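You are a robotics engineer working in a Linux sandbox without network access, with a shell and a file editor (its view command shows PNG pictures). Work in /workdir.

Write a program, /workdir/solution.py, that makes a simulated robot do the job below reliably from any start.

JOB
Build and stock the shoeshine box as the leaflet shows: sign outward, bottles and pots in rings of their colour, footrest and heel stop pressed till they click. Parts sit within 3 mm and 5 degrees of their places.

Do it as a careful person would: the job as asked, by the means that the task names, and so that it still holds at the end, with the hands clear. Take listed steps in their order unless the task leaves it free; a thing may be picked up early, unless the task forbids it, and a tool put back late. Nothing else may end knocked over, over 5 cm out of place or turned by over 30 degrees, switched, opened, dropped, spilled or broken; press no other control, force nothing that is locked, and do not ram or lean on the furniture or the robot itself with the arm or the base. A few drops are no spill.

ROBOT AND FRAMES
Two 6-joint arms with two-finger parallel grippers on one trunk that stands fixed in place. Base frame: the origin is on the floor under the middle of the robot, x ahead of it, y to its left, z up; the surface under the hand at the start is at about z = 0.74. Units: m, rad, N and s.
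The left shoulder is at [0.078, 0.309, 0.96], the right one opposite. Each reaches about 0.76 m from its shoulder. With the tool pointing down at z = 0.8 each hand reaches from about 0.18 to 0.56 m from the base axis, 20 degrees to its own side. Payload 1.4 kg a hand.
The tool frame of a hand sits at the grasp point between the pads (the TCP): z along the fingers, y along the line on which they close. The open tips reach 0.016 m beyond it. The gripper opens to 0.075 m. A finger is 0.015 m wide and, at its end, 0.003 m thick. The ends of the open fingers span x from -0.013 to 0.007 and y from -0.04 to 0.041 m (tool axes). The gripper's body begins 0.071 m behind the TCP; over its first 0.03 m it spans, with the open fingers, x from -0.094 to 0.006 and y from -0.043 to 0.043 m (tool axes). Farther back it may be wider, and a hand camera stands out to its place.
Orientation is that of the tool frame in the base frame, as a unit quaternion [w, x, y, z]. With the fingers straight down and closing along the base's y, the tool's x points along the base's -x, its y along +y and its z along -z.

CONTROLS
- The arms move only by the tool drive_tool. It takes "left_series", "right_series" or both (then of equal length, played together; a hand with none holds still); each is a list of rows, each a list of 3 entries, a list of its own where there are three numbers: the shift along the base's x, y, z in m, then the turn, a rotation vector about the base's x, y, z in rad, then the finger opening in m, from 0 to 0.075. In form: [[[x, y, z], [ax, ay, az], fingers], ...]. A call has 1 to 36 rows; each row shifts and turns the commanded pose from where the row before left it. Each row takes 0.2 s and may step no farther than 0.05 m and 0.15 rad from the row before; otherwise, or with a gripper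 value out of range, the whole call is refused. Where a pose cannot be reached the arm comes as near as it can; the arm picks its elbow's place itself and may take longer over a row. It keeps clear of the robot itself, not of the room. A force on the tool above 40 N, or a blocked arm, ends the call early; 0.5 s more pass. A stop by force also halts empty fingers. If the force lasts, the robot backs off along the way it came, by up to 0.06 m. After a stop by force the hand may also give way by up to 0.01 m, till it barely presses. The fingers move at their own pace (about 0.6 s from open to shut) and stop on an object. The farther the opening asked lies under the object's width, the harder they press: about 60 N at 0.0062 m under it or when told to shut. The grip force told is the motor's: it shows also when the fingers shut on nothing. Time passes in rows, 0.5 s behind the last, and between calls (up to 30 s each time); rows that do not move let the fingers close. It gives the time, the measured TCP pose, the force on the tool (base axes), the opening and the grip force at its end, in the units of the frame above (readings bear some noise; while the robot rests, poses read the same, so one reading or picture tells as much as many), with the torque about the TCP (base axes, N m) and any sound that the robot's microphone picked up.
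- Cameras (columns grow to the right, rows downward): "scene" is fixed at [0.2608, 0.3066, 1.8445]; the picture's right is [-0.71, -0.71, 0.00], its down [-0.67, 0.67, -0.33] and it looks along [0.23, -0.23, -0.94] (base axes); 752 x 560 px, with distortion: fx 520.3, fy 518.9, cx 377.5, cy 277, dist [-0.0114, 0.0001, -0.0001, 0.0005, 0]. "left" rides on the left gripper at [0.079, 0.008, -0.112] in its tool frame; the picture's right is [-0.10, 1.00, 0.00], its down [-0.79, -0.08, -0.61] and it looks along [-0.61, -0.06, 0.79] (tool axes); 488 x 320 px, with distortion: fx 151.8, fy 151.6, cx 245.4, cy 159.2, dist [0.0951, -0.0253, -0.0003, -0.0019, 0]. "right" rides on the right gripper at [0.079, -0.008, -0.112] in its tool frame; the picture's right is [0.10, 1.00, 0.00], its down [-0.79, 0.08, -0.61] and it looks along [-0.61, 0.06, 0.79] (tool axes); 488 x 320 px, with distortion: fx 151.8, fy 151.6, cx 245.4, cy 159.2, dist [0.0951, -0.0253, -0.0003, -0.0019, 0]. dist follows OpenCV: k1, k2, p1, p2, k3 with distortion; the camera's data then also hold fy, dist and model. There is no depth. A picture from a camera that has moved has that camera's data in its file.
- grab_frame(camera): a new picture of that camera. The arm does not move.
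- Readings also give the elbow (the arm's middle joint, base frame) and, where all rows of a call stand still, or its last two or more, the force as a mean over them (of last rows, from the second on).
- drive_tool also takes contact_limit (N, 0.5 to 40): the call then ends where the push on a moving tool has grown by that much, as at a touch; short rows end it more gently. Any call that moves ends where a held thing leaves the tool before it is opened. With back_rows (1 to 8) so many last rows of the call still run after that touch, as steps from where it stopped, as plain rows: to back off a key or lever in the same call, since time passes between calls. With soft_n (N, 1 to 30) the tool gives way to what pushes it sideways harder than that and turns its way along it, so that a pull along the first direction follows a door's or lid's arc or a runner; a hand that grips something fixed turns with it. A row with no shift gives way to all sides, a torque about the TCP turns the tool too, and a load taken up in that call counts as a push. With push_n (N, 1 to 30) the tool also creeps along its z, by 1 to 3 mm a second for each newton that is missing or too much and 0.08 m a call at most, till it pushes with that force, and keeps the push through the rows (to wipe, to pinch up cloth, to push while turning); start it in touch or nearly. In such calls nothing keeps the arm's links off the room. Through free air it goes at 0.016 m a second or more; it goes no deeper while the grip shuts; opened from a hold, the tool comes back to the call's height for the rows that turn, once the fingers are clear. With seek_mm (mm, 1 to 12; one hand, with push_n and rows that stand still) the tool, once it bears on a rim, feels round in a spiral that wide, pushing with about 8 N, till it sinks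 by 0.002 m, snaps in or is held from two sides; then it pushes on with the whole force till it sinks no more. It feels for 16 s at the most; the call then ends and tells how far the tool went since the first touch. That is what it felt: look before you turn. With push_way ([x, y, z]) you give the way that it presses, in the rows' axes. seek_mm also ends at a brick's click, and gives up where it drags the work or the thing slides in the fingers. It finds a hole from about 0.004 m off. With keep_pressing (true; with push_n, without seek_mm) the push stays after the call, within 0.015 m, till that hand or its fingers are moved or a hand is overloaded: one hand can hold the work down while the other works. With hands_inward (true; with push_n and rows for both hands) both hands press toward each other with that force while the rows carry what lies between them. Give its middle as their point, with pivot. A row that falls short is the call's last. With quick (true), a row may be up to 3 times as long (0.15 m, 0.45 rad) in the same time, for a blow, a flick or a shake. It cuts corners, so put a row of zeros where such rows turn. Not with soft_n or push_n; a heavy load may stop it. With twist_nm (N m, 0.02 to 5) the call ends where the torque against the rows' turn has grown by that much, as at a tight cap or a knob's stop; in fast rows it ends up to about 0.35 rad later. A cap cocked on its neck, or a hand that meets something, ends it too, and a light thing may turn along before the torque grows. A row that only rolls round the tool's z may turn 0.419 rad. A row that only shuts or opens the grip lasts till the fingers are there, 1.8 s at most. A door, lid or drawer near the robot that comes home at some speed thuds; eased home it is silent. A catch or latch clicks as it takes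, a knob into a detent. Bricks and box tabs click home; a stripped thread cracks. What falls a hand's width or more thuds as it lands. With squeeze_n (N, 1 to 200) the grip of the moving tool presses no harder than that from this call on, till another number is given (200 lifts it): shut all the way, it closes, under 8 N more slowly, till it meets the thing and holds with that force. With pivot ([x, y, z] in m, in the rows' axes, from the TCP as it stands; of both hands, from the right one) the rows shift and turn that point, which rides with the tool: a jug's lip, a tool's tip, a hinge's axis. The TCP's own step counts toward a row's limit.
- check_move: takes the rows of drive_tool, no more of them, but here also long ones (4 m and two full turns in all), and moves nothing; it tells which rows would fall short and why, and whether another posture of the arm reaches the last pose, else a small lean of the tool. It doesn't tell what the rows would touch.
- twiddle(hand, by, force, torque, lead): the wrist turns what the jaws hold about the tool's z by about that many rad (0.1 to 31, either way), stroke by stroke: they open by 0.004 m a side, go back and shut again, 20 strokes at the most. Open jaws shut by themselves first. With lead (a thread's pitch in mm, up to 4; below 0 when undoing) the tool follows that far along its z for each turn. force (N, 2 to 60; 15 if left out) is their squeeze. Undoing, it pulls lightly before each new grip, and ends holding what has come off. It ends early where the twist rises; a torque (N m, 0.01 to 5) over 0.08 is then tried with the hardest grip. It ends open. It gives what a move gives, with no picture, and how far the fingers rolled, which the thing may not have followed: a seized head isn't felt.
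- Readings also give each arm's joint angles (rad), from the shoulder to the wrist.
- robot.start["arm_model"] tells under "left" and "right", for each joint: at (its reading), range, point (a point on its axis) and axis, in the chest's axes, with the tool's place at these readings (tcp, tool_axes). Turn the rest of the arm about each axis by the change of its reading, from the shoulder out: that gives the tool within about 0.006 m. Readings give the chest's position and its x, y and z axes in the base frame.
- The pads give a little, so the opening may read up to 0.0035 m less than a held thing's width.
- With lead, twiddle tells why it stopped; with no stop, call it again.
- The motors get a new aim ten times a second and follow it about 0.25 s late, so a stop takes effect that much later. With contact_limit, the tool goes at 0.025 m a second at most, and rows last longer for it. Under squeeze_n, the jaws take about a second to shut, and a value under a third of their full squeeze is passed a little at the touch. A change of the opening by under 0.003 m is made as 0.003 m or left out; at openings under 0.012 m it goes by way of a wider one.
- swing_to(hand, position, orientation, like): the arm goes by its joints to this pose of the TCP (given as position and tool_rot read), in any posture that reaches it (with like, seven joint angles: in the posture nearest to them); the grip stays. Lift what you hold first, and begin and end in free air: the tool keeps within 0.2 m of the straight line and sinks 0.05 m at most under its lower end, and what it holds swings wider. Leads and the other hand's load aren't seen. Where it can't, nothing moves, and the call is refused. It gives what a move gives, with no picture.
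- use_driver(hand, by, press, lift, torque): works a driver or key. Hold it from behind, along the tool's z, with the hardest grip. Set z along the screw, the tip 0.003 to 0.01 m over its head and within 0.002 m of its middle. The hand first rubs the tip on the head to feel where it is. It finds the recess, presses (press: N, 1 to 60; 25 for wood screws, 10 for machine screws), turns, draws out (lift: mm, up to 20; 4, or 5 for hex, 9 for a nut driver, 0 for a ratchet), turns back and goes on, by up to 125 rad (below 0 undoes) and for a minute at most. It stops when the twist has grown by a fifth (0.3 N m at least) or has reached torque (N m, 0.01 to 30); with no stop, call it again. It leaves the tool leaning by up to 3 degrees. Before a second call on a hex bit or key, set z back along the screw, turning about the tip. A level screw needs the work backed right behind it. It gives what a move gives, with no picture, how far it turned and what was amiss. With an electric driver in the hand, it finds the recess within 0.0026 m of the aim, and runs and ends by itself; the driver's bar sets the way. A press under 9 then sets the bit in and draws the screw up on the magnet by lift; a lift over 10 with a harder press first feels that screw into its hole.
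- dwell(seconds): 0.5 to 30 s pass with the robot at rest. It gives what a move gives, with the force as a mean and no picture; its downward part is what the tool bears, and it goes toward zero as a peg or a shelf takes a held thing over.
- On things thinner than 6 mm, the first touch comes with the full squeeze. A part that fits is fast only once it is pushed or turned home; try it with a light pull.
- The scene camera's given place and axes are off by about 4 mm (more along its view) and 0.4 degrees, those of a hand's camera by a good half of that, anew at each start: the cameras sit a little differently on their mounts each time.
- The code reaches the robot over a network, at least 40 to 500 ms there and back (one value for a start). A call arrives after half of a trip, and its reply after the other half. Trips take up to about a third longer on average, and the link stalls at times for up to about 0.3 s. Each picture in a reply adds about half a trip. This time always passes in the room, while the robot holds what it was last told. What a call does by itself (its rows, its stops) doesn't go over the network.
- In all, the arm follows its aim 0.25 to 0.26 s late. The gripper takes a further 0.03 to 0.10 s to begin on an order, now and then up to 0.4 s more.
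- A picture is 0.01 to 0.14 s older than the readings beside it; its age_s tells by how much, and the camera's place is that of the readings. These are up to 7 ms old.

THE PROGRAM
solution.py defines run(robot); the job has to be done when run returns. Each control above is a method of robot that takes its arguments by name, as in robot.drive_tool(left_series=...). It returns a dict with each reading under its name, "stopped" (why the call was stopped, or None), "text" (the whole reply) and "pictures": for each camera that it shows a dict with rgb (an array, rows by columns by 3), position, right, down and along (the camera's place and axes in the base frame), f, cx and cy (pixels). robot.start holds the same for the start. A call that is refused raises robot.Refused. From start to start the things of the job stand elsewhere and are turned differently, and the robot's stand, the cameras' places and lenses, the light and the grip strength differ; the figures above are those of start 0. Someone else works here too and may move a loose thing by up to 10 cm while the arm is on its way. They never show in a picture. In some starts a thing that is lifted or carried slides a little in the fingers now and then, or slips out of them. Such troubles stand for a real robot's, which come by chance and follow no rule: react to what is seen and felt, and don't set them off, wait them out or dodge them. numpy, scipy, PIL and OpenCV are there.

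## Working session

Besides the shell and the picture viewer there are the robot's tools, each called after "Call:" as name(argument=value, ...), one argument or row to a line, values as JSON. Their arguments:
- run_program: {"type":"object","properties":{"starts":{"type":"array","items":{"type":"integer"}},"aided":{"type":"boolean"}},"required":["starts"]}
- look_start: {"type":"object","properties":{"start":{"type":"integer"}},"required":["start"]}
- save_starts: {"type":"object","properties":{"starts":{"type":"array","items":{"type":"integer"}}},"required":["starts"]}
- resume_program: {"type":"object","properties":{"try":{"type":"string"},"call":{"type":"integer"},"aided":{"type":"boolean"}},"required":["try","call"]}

Start 0 reads:
time_s: 0.0
left_position: [0.2786, 0.4385, 1.0019]
left_tool_rot: [-0.01, -0.008, 1.0, 0.004]
left_wrist_force: [0.3, 1.0, -0.1]
left_moment: [0.0, 0.0, -0.01]
left_finger_gap: 0.075
left_grip_force: 0.2
left_joint angles: [-0.478, 0.11, 0.0, 1.623, 1.421, 1.588, -0.463]
left_elbow: [0.1039, 0.3232, 1.222]
right_position: [0.2877, -0.167, 0.9874]
right_tool_rot: [-0.001, -0.004, 1.0, 0.009]
right_wrist_force: [0.2, -0.7, 0.3]
right_moment: [0.01, 0.0, 0.0]
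right_finger_gap: 0.075
right_grip_force: 0.1
right_joint angles: [0.447, 0.11, 0.0, 1.681, 1.346, 1.553, 0.44]
right_elbow: [0.1041, -0.279, 1.222]
chest position: [-0.0001, 0.0, 0.9601]
chest axes: [[1.0, 0.0, 0.0], [0.0, 1.0, 0.0], [0.0, 0.0, 1.0]]
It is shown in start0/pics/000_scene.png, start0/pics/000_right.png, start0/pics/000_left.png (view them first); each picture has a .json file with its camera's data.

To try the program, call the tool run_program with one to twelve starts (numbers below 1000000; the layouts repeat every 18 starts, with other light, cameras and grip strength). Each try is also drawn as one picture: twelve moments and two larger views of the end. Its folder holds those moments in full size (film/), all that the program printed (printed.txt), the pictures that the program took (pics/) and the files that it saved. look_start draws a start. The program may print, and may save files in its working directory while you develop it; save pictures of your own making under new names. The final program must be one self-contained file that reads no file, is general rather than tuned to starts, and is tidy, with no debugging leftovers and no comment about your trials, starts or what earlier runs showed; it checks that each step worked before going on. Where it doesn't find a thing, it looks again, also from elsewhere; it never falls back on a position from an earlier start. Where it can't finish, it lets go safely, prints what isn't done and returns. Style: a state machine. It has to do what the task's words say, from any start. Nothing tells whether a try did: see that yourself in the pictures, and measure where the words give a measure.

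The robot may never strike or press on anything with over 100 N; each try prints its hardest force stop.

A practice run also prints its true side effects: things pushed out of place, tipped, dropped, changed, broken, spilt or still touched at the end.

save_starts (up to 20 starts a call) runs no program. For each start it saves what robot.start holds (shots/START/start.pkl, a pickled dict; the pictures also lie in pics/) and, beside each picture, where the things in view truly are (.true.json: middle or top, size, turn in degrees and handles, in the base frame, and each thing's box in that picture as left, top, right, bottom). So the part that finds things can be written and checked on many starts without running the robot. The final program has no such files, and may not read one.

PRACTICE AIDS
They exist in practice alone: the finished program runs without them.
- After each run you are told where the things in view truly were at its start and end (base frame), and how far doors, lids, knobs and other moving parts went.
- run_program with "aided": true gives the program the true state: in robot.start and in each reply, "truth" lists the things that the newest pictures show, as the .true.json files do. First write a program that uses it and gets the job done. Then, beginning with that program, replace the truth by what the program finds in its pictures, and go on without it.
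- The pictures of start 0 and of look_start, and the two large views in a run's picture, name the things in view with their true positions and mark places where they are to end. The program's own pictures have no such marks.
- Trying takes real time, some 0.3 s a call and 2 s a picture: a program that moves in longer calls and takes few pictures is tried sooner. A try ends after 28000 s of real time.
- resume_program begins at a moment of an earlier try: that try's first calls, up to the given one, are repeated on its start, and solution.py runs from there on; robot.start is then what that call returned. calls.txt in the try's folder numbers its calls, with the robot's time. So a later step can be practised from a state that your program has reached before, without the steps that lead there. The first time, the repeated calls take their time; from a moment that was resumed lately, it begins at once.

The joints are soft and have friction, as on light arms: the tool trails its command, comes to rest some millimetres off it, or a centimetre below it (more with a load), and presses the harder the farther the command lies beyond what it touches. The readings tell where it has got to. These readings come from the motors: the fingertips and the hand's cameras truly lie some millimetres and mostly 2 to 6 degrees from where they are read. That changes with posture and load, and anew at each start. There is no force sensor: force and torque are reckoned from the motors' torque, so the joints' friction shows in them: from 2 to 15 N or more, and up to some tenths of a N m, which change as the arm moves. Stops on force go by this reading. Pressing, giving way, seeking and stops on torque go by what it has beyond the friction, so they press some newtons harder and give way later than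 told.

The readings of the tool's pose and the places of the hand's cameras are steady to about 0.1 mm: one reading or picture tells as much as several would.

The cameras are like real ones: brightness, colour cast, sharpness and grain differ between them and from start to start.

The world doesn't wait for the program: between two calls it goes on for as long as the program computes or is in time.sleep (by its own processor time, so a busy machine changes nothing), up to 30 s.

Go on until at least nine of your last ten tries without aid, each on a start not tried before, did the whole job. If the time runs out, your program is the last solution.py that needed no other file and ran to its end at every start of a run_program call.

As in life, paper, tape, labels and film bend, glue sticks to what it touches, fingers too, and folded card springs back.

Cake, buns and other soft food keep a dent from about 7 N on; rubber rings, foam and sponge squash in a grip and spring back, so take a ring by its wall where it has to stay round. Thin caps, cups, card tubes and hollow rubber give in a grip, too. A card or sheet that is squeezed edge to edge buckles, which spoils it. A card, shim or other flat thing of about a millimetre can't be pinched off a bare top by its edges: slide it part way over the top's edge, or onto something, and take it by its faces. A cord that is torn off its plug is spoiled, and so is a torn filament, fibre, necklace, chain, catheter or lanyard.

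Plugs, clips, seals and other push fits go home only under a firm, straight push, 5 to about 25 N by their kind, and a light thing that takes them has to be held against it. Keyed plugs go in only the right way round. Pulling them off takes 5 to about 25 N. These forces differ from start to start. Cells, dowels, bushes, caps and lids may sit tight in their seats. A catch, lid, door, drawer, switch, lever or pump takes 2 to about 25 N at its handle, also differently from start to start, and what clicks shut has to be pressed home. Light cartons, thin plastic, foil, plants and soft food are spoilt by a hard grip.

```bash
cd /workdir; ls -laR . | head -50; cat start0/pics/*.json; nproc; free -g; python3 -c "import cv2, scipy, numpy; print(cv2.__version__, scipy.__version__, numpy.__version__)"
```

```text
.:
total 16
drwxr-xr-x  4 agent agent 4096 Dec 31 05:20 .
drwxr-xr-x 22 root  root  4096 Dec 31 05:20 ..
drwxr-xr-x  2 agent agent 4096 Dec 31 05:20 pics
drwxr-xr-x  3 agent agent 4096 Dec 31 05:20 start0

./pics:
total 8
drwxr-xr-x 2 agent agent 4096 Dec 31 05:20 .
drwxr-xr-x 4 agent agent 4096 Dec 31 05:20 ..

./start0:
total 12
drwxr-xr-x 3 agent agent 4096 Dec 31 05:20 .
drwxr-xr-x 4 agent agent 4096 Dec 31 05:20 ..
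drwxr-xr-x 2 agent agent 4096 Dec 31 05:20 pics

./start0/pics:
total 1096
drwxr-xr-x 2 agent agent   4096 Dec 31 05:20 .
drwxr-xr-x 3 agent agent   4096 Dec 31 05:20 ..
-rw-r--r-- 1 agent agent    275 Jan  1  1970 000_left.json
-rw-r--r-- 1 agent agent 223608 Jan  1  1970 000_left.png
-rw-r--r-- 1 agent agent    278 Jan  1  1970 000_right.json
-rw-r--r-- 1 agent agent 228485 Jan  1  1970 000_right.png
-rw-r--r-- 1 agent agent    273 Jan  1  1970 000_scene.json
-rw-r--r-- 1 agent agent 645334 Jan  1  1970 000_scene.png
{"position": [0.2007, 0.4441, 1.1162], "right": [0.0826, 0.9965, 0.0071], "down": [0.8, -0.0705, 0.5958], "along": [0.5943, -0.0435, -0.8031], "f": 151.8, "cx": 245.4, "cy": 159.2, "fy": 151.6, "dist": [0.0951, -0.0253, -0.0003, -0.0019, 0], "model": "radial", "age_s": 0.05}{"position": [0.2078, -0.1761, 1.0981], "right": [-0.104, 0.9944, 0.0184], "down": [0.7878, 0.0711, 0.6119], "along": [0.6072, 0.0782, -0.7907], "f": 151.8, "cx": 245.4, "cy": 159.2, "fy": 151.6, "dist": [0.0951, -0.0253, -0.0003, -0.0019, 0], "model": "radial", "age_s": 0.032}{"position": [0.2608, 0.3066, 1.8445], "right": [-0.709, -0.7052, 0.0], "down": [-0.6664, 0.67, -0.3271], "along": [0.2307, -0.2319, -0.945], "f": 520.3, "cx": 377.5, "cy": 277.0, "fy": 518.9, "dist": [-0.0114, 0.0001, -0.0001, 0.0005, 0], "model": "radial", "age_s": 0.03}2
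               total        used        free      shared  buff/cache   available
Mem:               3           0           3           0           0           3
Swap:              0           0           0
4.12.0 1.16.1 2.3.5
```

View /workdir/start0/pics/000_scene.png

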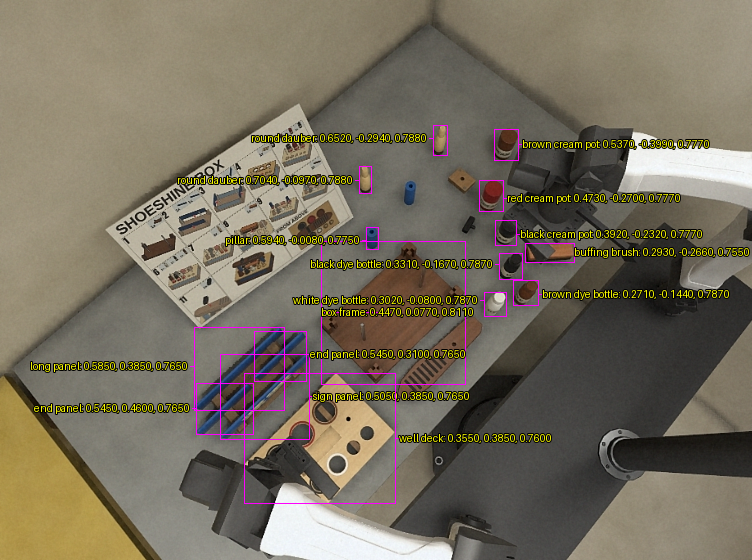

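View /workdir/start0/pics/000_right.png

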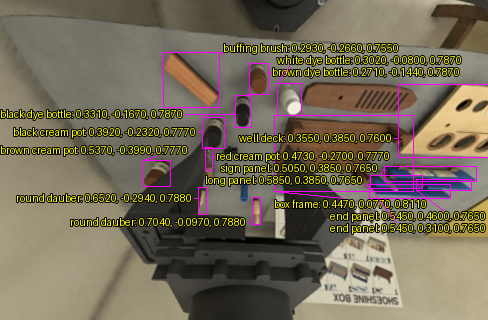

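View /workdir/start0/pics/000_left.png

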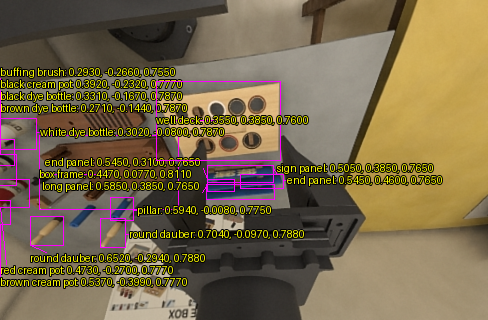

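Call:
save_starts(
  starts=[0,1,2,3,4,5,6,7,8,9,10,11,12,13,14,15,16,17],
)

```text
shots/0: start.pkl, pics/000_scene.true.json, pics/000_right.true.json, pics/000_left.true.json
shots/1: start.pkl, pics/000_scene.true.json, pics/000_right.true.json, pics/000_left.true.json
shots/2: start.pkl, pics/000_scene.true.json, pics/000_right.true.json, pics/000_left.true.json
shots/3: start.pkl, pics/000_scene.true.json, pics/000_right.true.json, pics/000_left.true.json
shots/4: start.pkl, pics/000_scene.true.json, pics/000_right.true.json, pics/000_left.true.json
shots/5: start.pkl, pics/000_scene.true.json, pics/000_right.true.json, pics/000_left.true.json
shots/6: start.pkl, pics/000_scene.true.json, pics/000_right.true.json, pics/000_left.true.json
shots/7: start.pkl, pics/000_scene.true.json, pics/000_right.true.json, pics/000_left.true.json
shots/8: start.pkl, pics/000_scene.true.json, pics/000_right.true.json, pics/000_left.true.json
shots/9: start.pkl, pics/000_scene.true.json, pics/000_right.true.json, pics/000_left.true.json
shots/10: start.pkl, pics/000_scene.true.json, pics/000_right.true.json, pics/000_left.true.json
shots/11: start.pkl, pics/000_scene.true.json, pics/000_right.true.json, pics/000_left.true.json
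shots/12: start.pkl, pics/000_scene.true.json, pics/000_right.true.json, pics/000_left.true.json
shots/13: start.pkl, pics/000_scene.true.json, pics/000_right.true.json, pics/000_left.true.json
shots/14: start.pkl, pics/000_scene.true.json, pics/000_right.true.json, pics/000_left.true.json
shots/15: start.pkl, pics/000_scene.true.json, pics/000_right.true.json, pics/000_left.true.json
shots/16: start.pkl, pics/000_scene.true.json, pics/000_right.true.json, pics/000_left.true.json
shots/17: start.pkl, pics/000_scene.true.json, pics/000_right.true.json, pics/000_left.true.json
```

```bash
cd /workdir; ls -R shots/0; cat shots/0/pics/000_scene.true.json; python3 -c "
import pickle
s=pickle.load(open('shots/0/start.pkl','rb'))
for k,v in s.items():
    if k!='pictures': print(k, v)
for k,v in s['pictures'].items(): print(k, {a:(b if a!='rgb' else b.shape) for a,b in v.items()})
"; pip list 2>/dev/null
```

```text
shots/0:
pics
start.pkl

shots/0/pics:
000_left.json
000_left.png
000_left.true.json
000_right.json
000_right.png
000_right.true.json
000_scene.json
000_scene.png
000_scene.true.json
{"time_s": 0.0, "things": [{"name": "box frame", "centre": [0.447, 0.077, 0.811], "size": [0.264, 0.168, 0.142], "yaw": -91.0, "tilt": 0, "foot_top_z": [0.74, 0.882], "box": [321, 241, 465, 384]}, {"name": "sign panel", "centre": [0.505, 0.385, 0.765], "size": [0.226, 0.006, 0.042], "yaw": -90.0, "tilt": 0, "foot_top_z": [0.744, 0.786], "box": [220, 354, 309, 439]}, {"name": "long panel", "centre": [0.585, 0.385, 0.765], "size": [0.226, 0.006, 0.042], "yaw": -90.0, "tilt": 0, "foot_top_z": [0.744, 0.786], "box": [194, 327, 284, 410]}, {"name": "end panel", "centre": [0.545, 0.46, 0.765], "size": [0.13, 0.006, 0.042], "yaw": -90.0, "tilt": 0, "foot_top_z": [0.744, 0.786], "box": [196,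 383, 253, 434]}, {"name": "end panel", "centre": [0.545, 0.31, 0.765], "size": [0.13, 0.006, 0.042], "yaw": -90.0, "tilt": 0, "foot_top_z": [0.744, 0.786], "box": [254, 331, 306, 381]}, {"name": "brown dye bottle", "centre": [0.271, -0.144, 0.787], "size": [0.03, 0.03, 0.095], "yaw": 157.0, "tilt": 0, "foot_top_z": [0.74, 0.835], "box": [513, 280, 538, 305]}, {"name": "black dye bottle", "centre": [0.331, -0.167, 0.787], "size": [0.03, 0.03, 0.095], "yaw": -107.0, "tilt": 0, "foot_top_z": [0.74, 0.835], "box": [499, 253, 522, 279]}, {"name": "white dye bottle", "centre": [0.302, -0.08, 0.787], "size": [0.03, 0.03, 0.095], "yaw": -134.0, "tilt": 0, "foot_top_z": [0.74, 0.835], "box": [484, 292, 506, 316]}, {"name": "round dauber", "centre": [0.652, -0.294, 0.788], "size": [0.025, 0.025, 0.096], "yaw": -134.0, "tilt": 0, "foot_top_z": [0.74, 0.836], "box": [433, 125, 447, 155]}, {"name": "round dauber", "centre": [0.704, -0.097, 0.788], "size": [0.025, 0.025, 0.096], "yaw": -81.0, "tilt": 0, "foot_top_z": [0.74, 0.836], "box": [359, 166, 371, 193]}, {"name": "black cream pot", "centre": [0.392, -0.232, 0.777], "size": [0.04, 0.04, 0.074], "yaw": -29.0, "tilt": 0, "foot_top_z": [0.74, 0.814], "box": [495, 220, 516, 245]}, {"name": "red cream pot", "centre": [0.473, -0.27, 0.777], "size": [0.04, 0.04, 0.074], "yaw": 34.0, "tilt": 0, "foot_top_z": [0.74, 0.814], "box": [479, 180, 503, 211]}, {"name": "brown cream pot", "centre": [0.537, -0.399, 0.777], "size": [0.04, 0.04, 0.074], "yaw": 5.0, "tilt": 0, "foot_top_z": [0.74, 0.814], "box": [494, 129, 518, 160]}, {"name": "well deck", "centre": [0.355, 0.385, 0.76], "size": [0.264, 0.168, 0.008], "yaw": -90.0, "tilt": 0, "foot_top_z": [0.756, 0.764], "box": [244, 373, 395, 503]}, {"name": "buffing brush", "centre": [0.293, -0.266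, 0.755], "size": [0.1, 0.031, 0.03], "yaw": -131.0, "tilt": 0, "foot_top_z": [0.74, 0.77], "box": [525, 243, 574, 262]}, {"name": "pillar", "centre": [0.594, -0.008, 0.775], "size": [0.024, 0.024, 0.07], "yaw": -72.0, "tilt": 0, "foot_top_z": [0.74, 0.81], "box": [366, 227, 378, 249]}]}stopped None
text time_s: 0.0
left_position: [0.2786, 0.4385, 1.0019]
left_tool_rot: [-0.01, -0.008, 1.0, 0.004]
left_wrist_force: [0.3, 1.0, -0.1]
left_moment: [0.0, 0.0, -0.01]
left_finger_gap: 0.075
left_grip_force: 0.2
left_joint angles: [-0.478, 0.11, 0.0, 1.623, 1.421, 1.588, -0.463]
left_elbow: [0.1039, 0.3232, 1.222]
right_position: [0.2877, -0.167, 0.9874]
right_tool_rot: [-0.001, -0.004, 1.0, 0.009]
right_wrist_force: [0.2, -0.7, 0.3]
right_moment: [0.01, 0.0, 0.0]
right_finger_gap: 0.075
right_grip_force: 0.1
right_joint angles: [0.447, 0.11, 0.0, 1.681, 1.346, 1.553, 0.44]
right_elbow: [0.1041, -0.279, 1.222]
chest position: [-0.0001, 0.0, 0.9601]
chest axes: [[1.0, 0.0, 0.0], [0.0, 1.0, 0.0], [0.0, 0.0, 1.0]]
time_s 0.0
left_position [0.2786, 0.4385, 1.0019]
left_tool_rot [-0.01, -0.008, 1.0, 0.004]
left_wrist_force [0.3, 1.0, -0.1]
left_moment [0.0, 0.0, -0.01]
left_finger_gap 0.075
left_grip_force 0.2
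left_joint angles [-0.478, 0.11, 0.0, 1.623, 1.421, 1.588, -0.463]
left_elbow [0.1039, 0.3232, 1.222]
right_position [0.2877, -0.167, 0.9874]
right_tool_rot [-0.001, -0.004, 1.0, 0.009]
right_wrist_force [0.2, -0.7, 0.3]
right_moment [0.01, 0.0, 0.0]
right_finger_gap 0.075
right_grip_force 0.1
right_joint angles [0.447, 0.11, 0.0, 1.681, 1.346, 1.553, 0.44]
right_elbow [0.1041, -0.279, 1.222]
chest position [-0.0001, 0.0, 0.9601]
chest axes [[1.0, 0.0, 0.0], [0.0, 1.0, 0.0], [0.0, 0.0, 1.0]]
arm_model {'left': {'at': [-0.4777, 0.11065, 0.0, 1.62385, 1.4207, 1.58755, -0.46164], 'range': [[-2.58309, 3.01942], [-1.53589, 2.05949], [0.0, 0.0], [0.03491, 3.05433], [-1.53589, 1.53589], [0.03491, 3.10669], [-2.05949, 2.05949]], 'point': [[0.06, 0.3, -0.0409], [0.0778, 0.3092, 0.0], [0.0778, 0.3092, 0.0], [0.1037, 0.3226, 0.2624], [0.327, 0.4382, 0.2816], [0.3612, 0.4559, 0.2071], [0.3254, 0.438, 0.1724]], 'axis': [[0.0, 0.0, -1.0], [-0.4597, 0.8881, 0.0], [0.0, 0.0, 0.0], [-0.4597, 0.8881, 0.0], [-0.4597, 0.8881, 0.0], [0.888, 0.4597, -0.0137], [0.0198, -0.0085, 0.9998]], 'slides': [False, False, False, False, False, False, False], 'tcp': [0.2788, 0.4385, 0.0422], 'tool_axes': [[-0.9997, -0.0159, 0.0197], [-0.0157, 0.9998, 0.0088], [-0.0198, 0.0085, -0.9998]]}, 'right': {'at': [0.44646, 0.1103, 0.0, 1.68075, 1.34495, 1.55334, 0.43912], 'range': [[-2.58309, 3.01942], [-1.53589, 2.05949], [0.0, 0.0], [0.03491, 3.05433], [-1.53589, 1.53589], [0.03491, 3.10669], [-2.05949, 2.05949]], 'point': [[0.06, -0.3, -0.0409], [0.078, -0.2913, 0.0], [0.078, -0.2913, 0.0], [0.1042, -0.2788, 0.2624], [0.3317, -0.1699, 0.2674], [0.3677, -0.1527, 0.1937], [0.332, -0.1691, 0.1581]], 'axis': [[0.0, 0.0, 1.0], [-0.4318, 0.902, 0.0], [0.0, 0.0, 0.0], [-0.4318, 0.902, 0.0], [-0.4318, 0.902, 0.0], [-0.902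, -0.4318, -0.0057], [-0.0024, 0.0183, -0.9998]], 'slides': [False, False, False, False, False, False, False], 'tcp': [0.2877, -0.167, 0.0273], 'tool_axes': [[-1.0, -0.0075, 0.0022], [-0.0074, 0.9998, 0.0183], [-0.0024, 0.0183, -0.9998]]}}
scene {'position': array([0.2608, 0.3066, 1.8445]), 'right': array([-0.709 , -0.7052,  0.    ]), 'down': array([-0.6664,  0.67  , -0.3271]), 'along': array([ 0.2307, -0.2319, -0.945 ]), 'f': 520.3, 'cx': 377.5, 'cy': 277.0, 'fy': 518.9, 'dist': array([-0.0114,  0.0001, -0.0001,  0.0005,  0.    ]), 'model': 'radial', 'age_s': 0.03, 'rgb': (560, 752, 3)}
right {'position': array([ 0.2078, -0.1761,  1.0981]), 'right': array([-0.104 ,  0.9944,  0.0184]), 'down': array([0.7878, 0.0711, 0.6119]), 'along': array([ 0.6072,  0.0782, -0.7907]), 'f': 151.8, 'cx': 245.4, 'cy': 159.2, 'fy': 151.6, 'dist': array([ 0.0951, -0.0253, -0.0003, -0.0019,  0.    ]), 'model': 'radial', 'age_s': 0.032, 'rgb': (320, 488, 3)}
left {'position': array([0.2007, 0.4441, 1.1162]), 'right': array([0.0826, 0.9965, 0.0071]), 'down': array([ 0.8   , -0.0705,  0.5958]), 'along': array([ 0.5943, -0.0435, -0.8031]), 'f': 151.8, 'cx': 245.4, 'cy': 159.2, 'fy': 151.6, 'dist': array([ 0.0951, -0.0253, -0.0003, -0.0019,  0.    ]), 'model': 'radial', 'age_s': 0.05, 'rgb': (320, 488, 3)}
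```

View /workdir/shots/0/pics/000_scene.png

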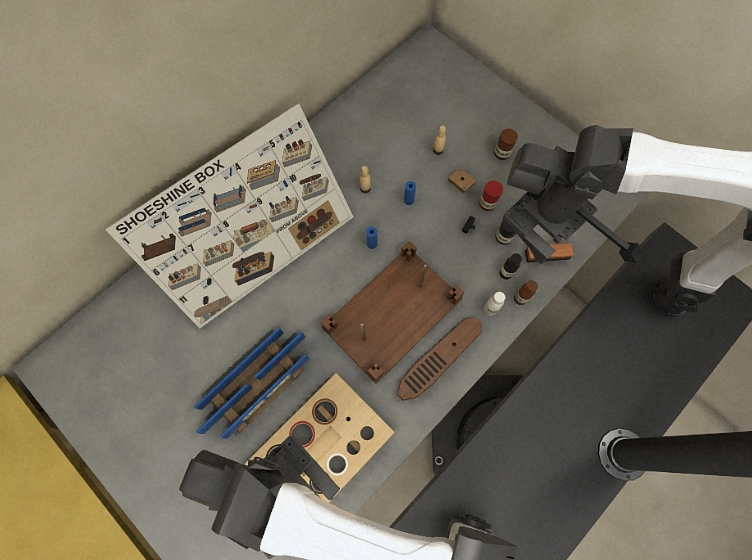

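```bash
cd /workdir; mkdir -p v; python3 -c "
import cv2,numpy as np
ims=[cv2.imread(f'shots/{i}/pics/000_scene.png') for i in range(18)]
for k in range(3):
    a=ims[k*6:k*6+6]
    cv2.imwrite(f'v/all{k}.png',np.vstack([np.hstack(a[:2]),np.hstack(a[2:4]),np.hstack(a[4:6])]))
im=ims[0]
H=cv2.getPerspectiveTransform(np.float32([[106,228],[299,104],[354,218],[198,328]]),np.float32([[0,0],[1400,0],[1400,1000],[0,1000]]))
cv2.imwrite('v/leaf.png',cv2.warpPerspective(im,H,(1400,1000),flags=cv2.INTER_CUBIC))
"
```

```text
(no output)
```

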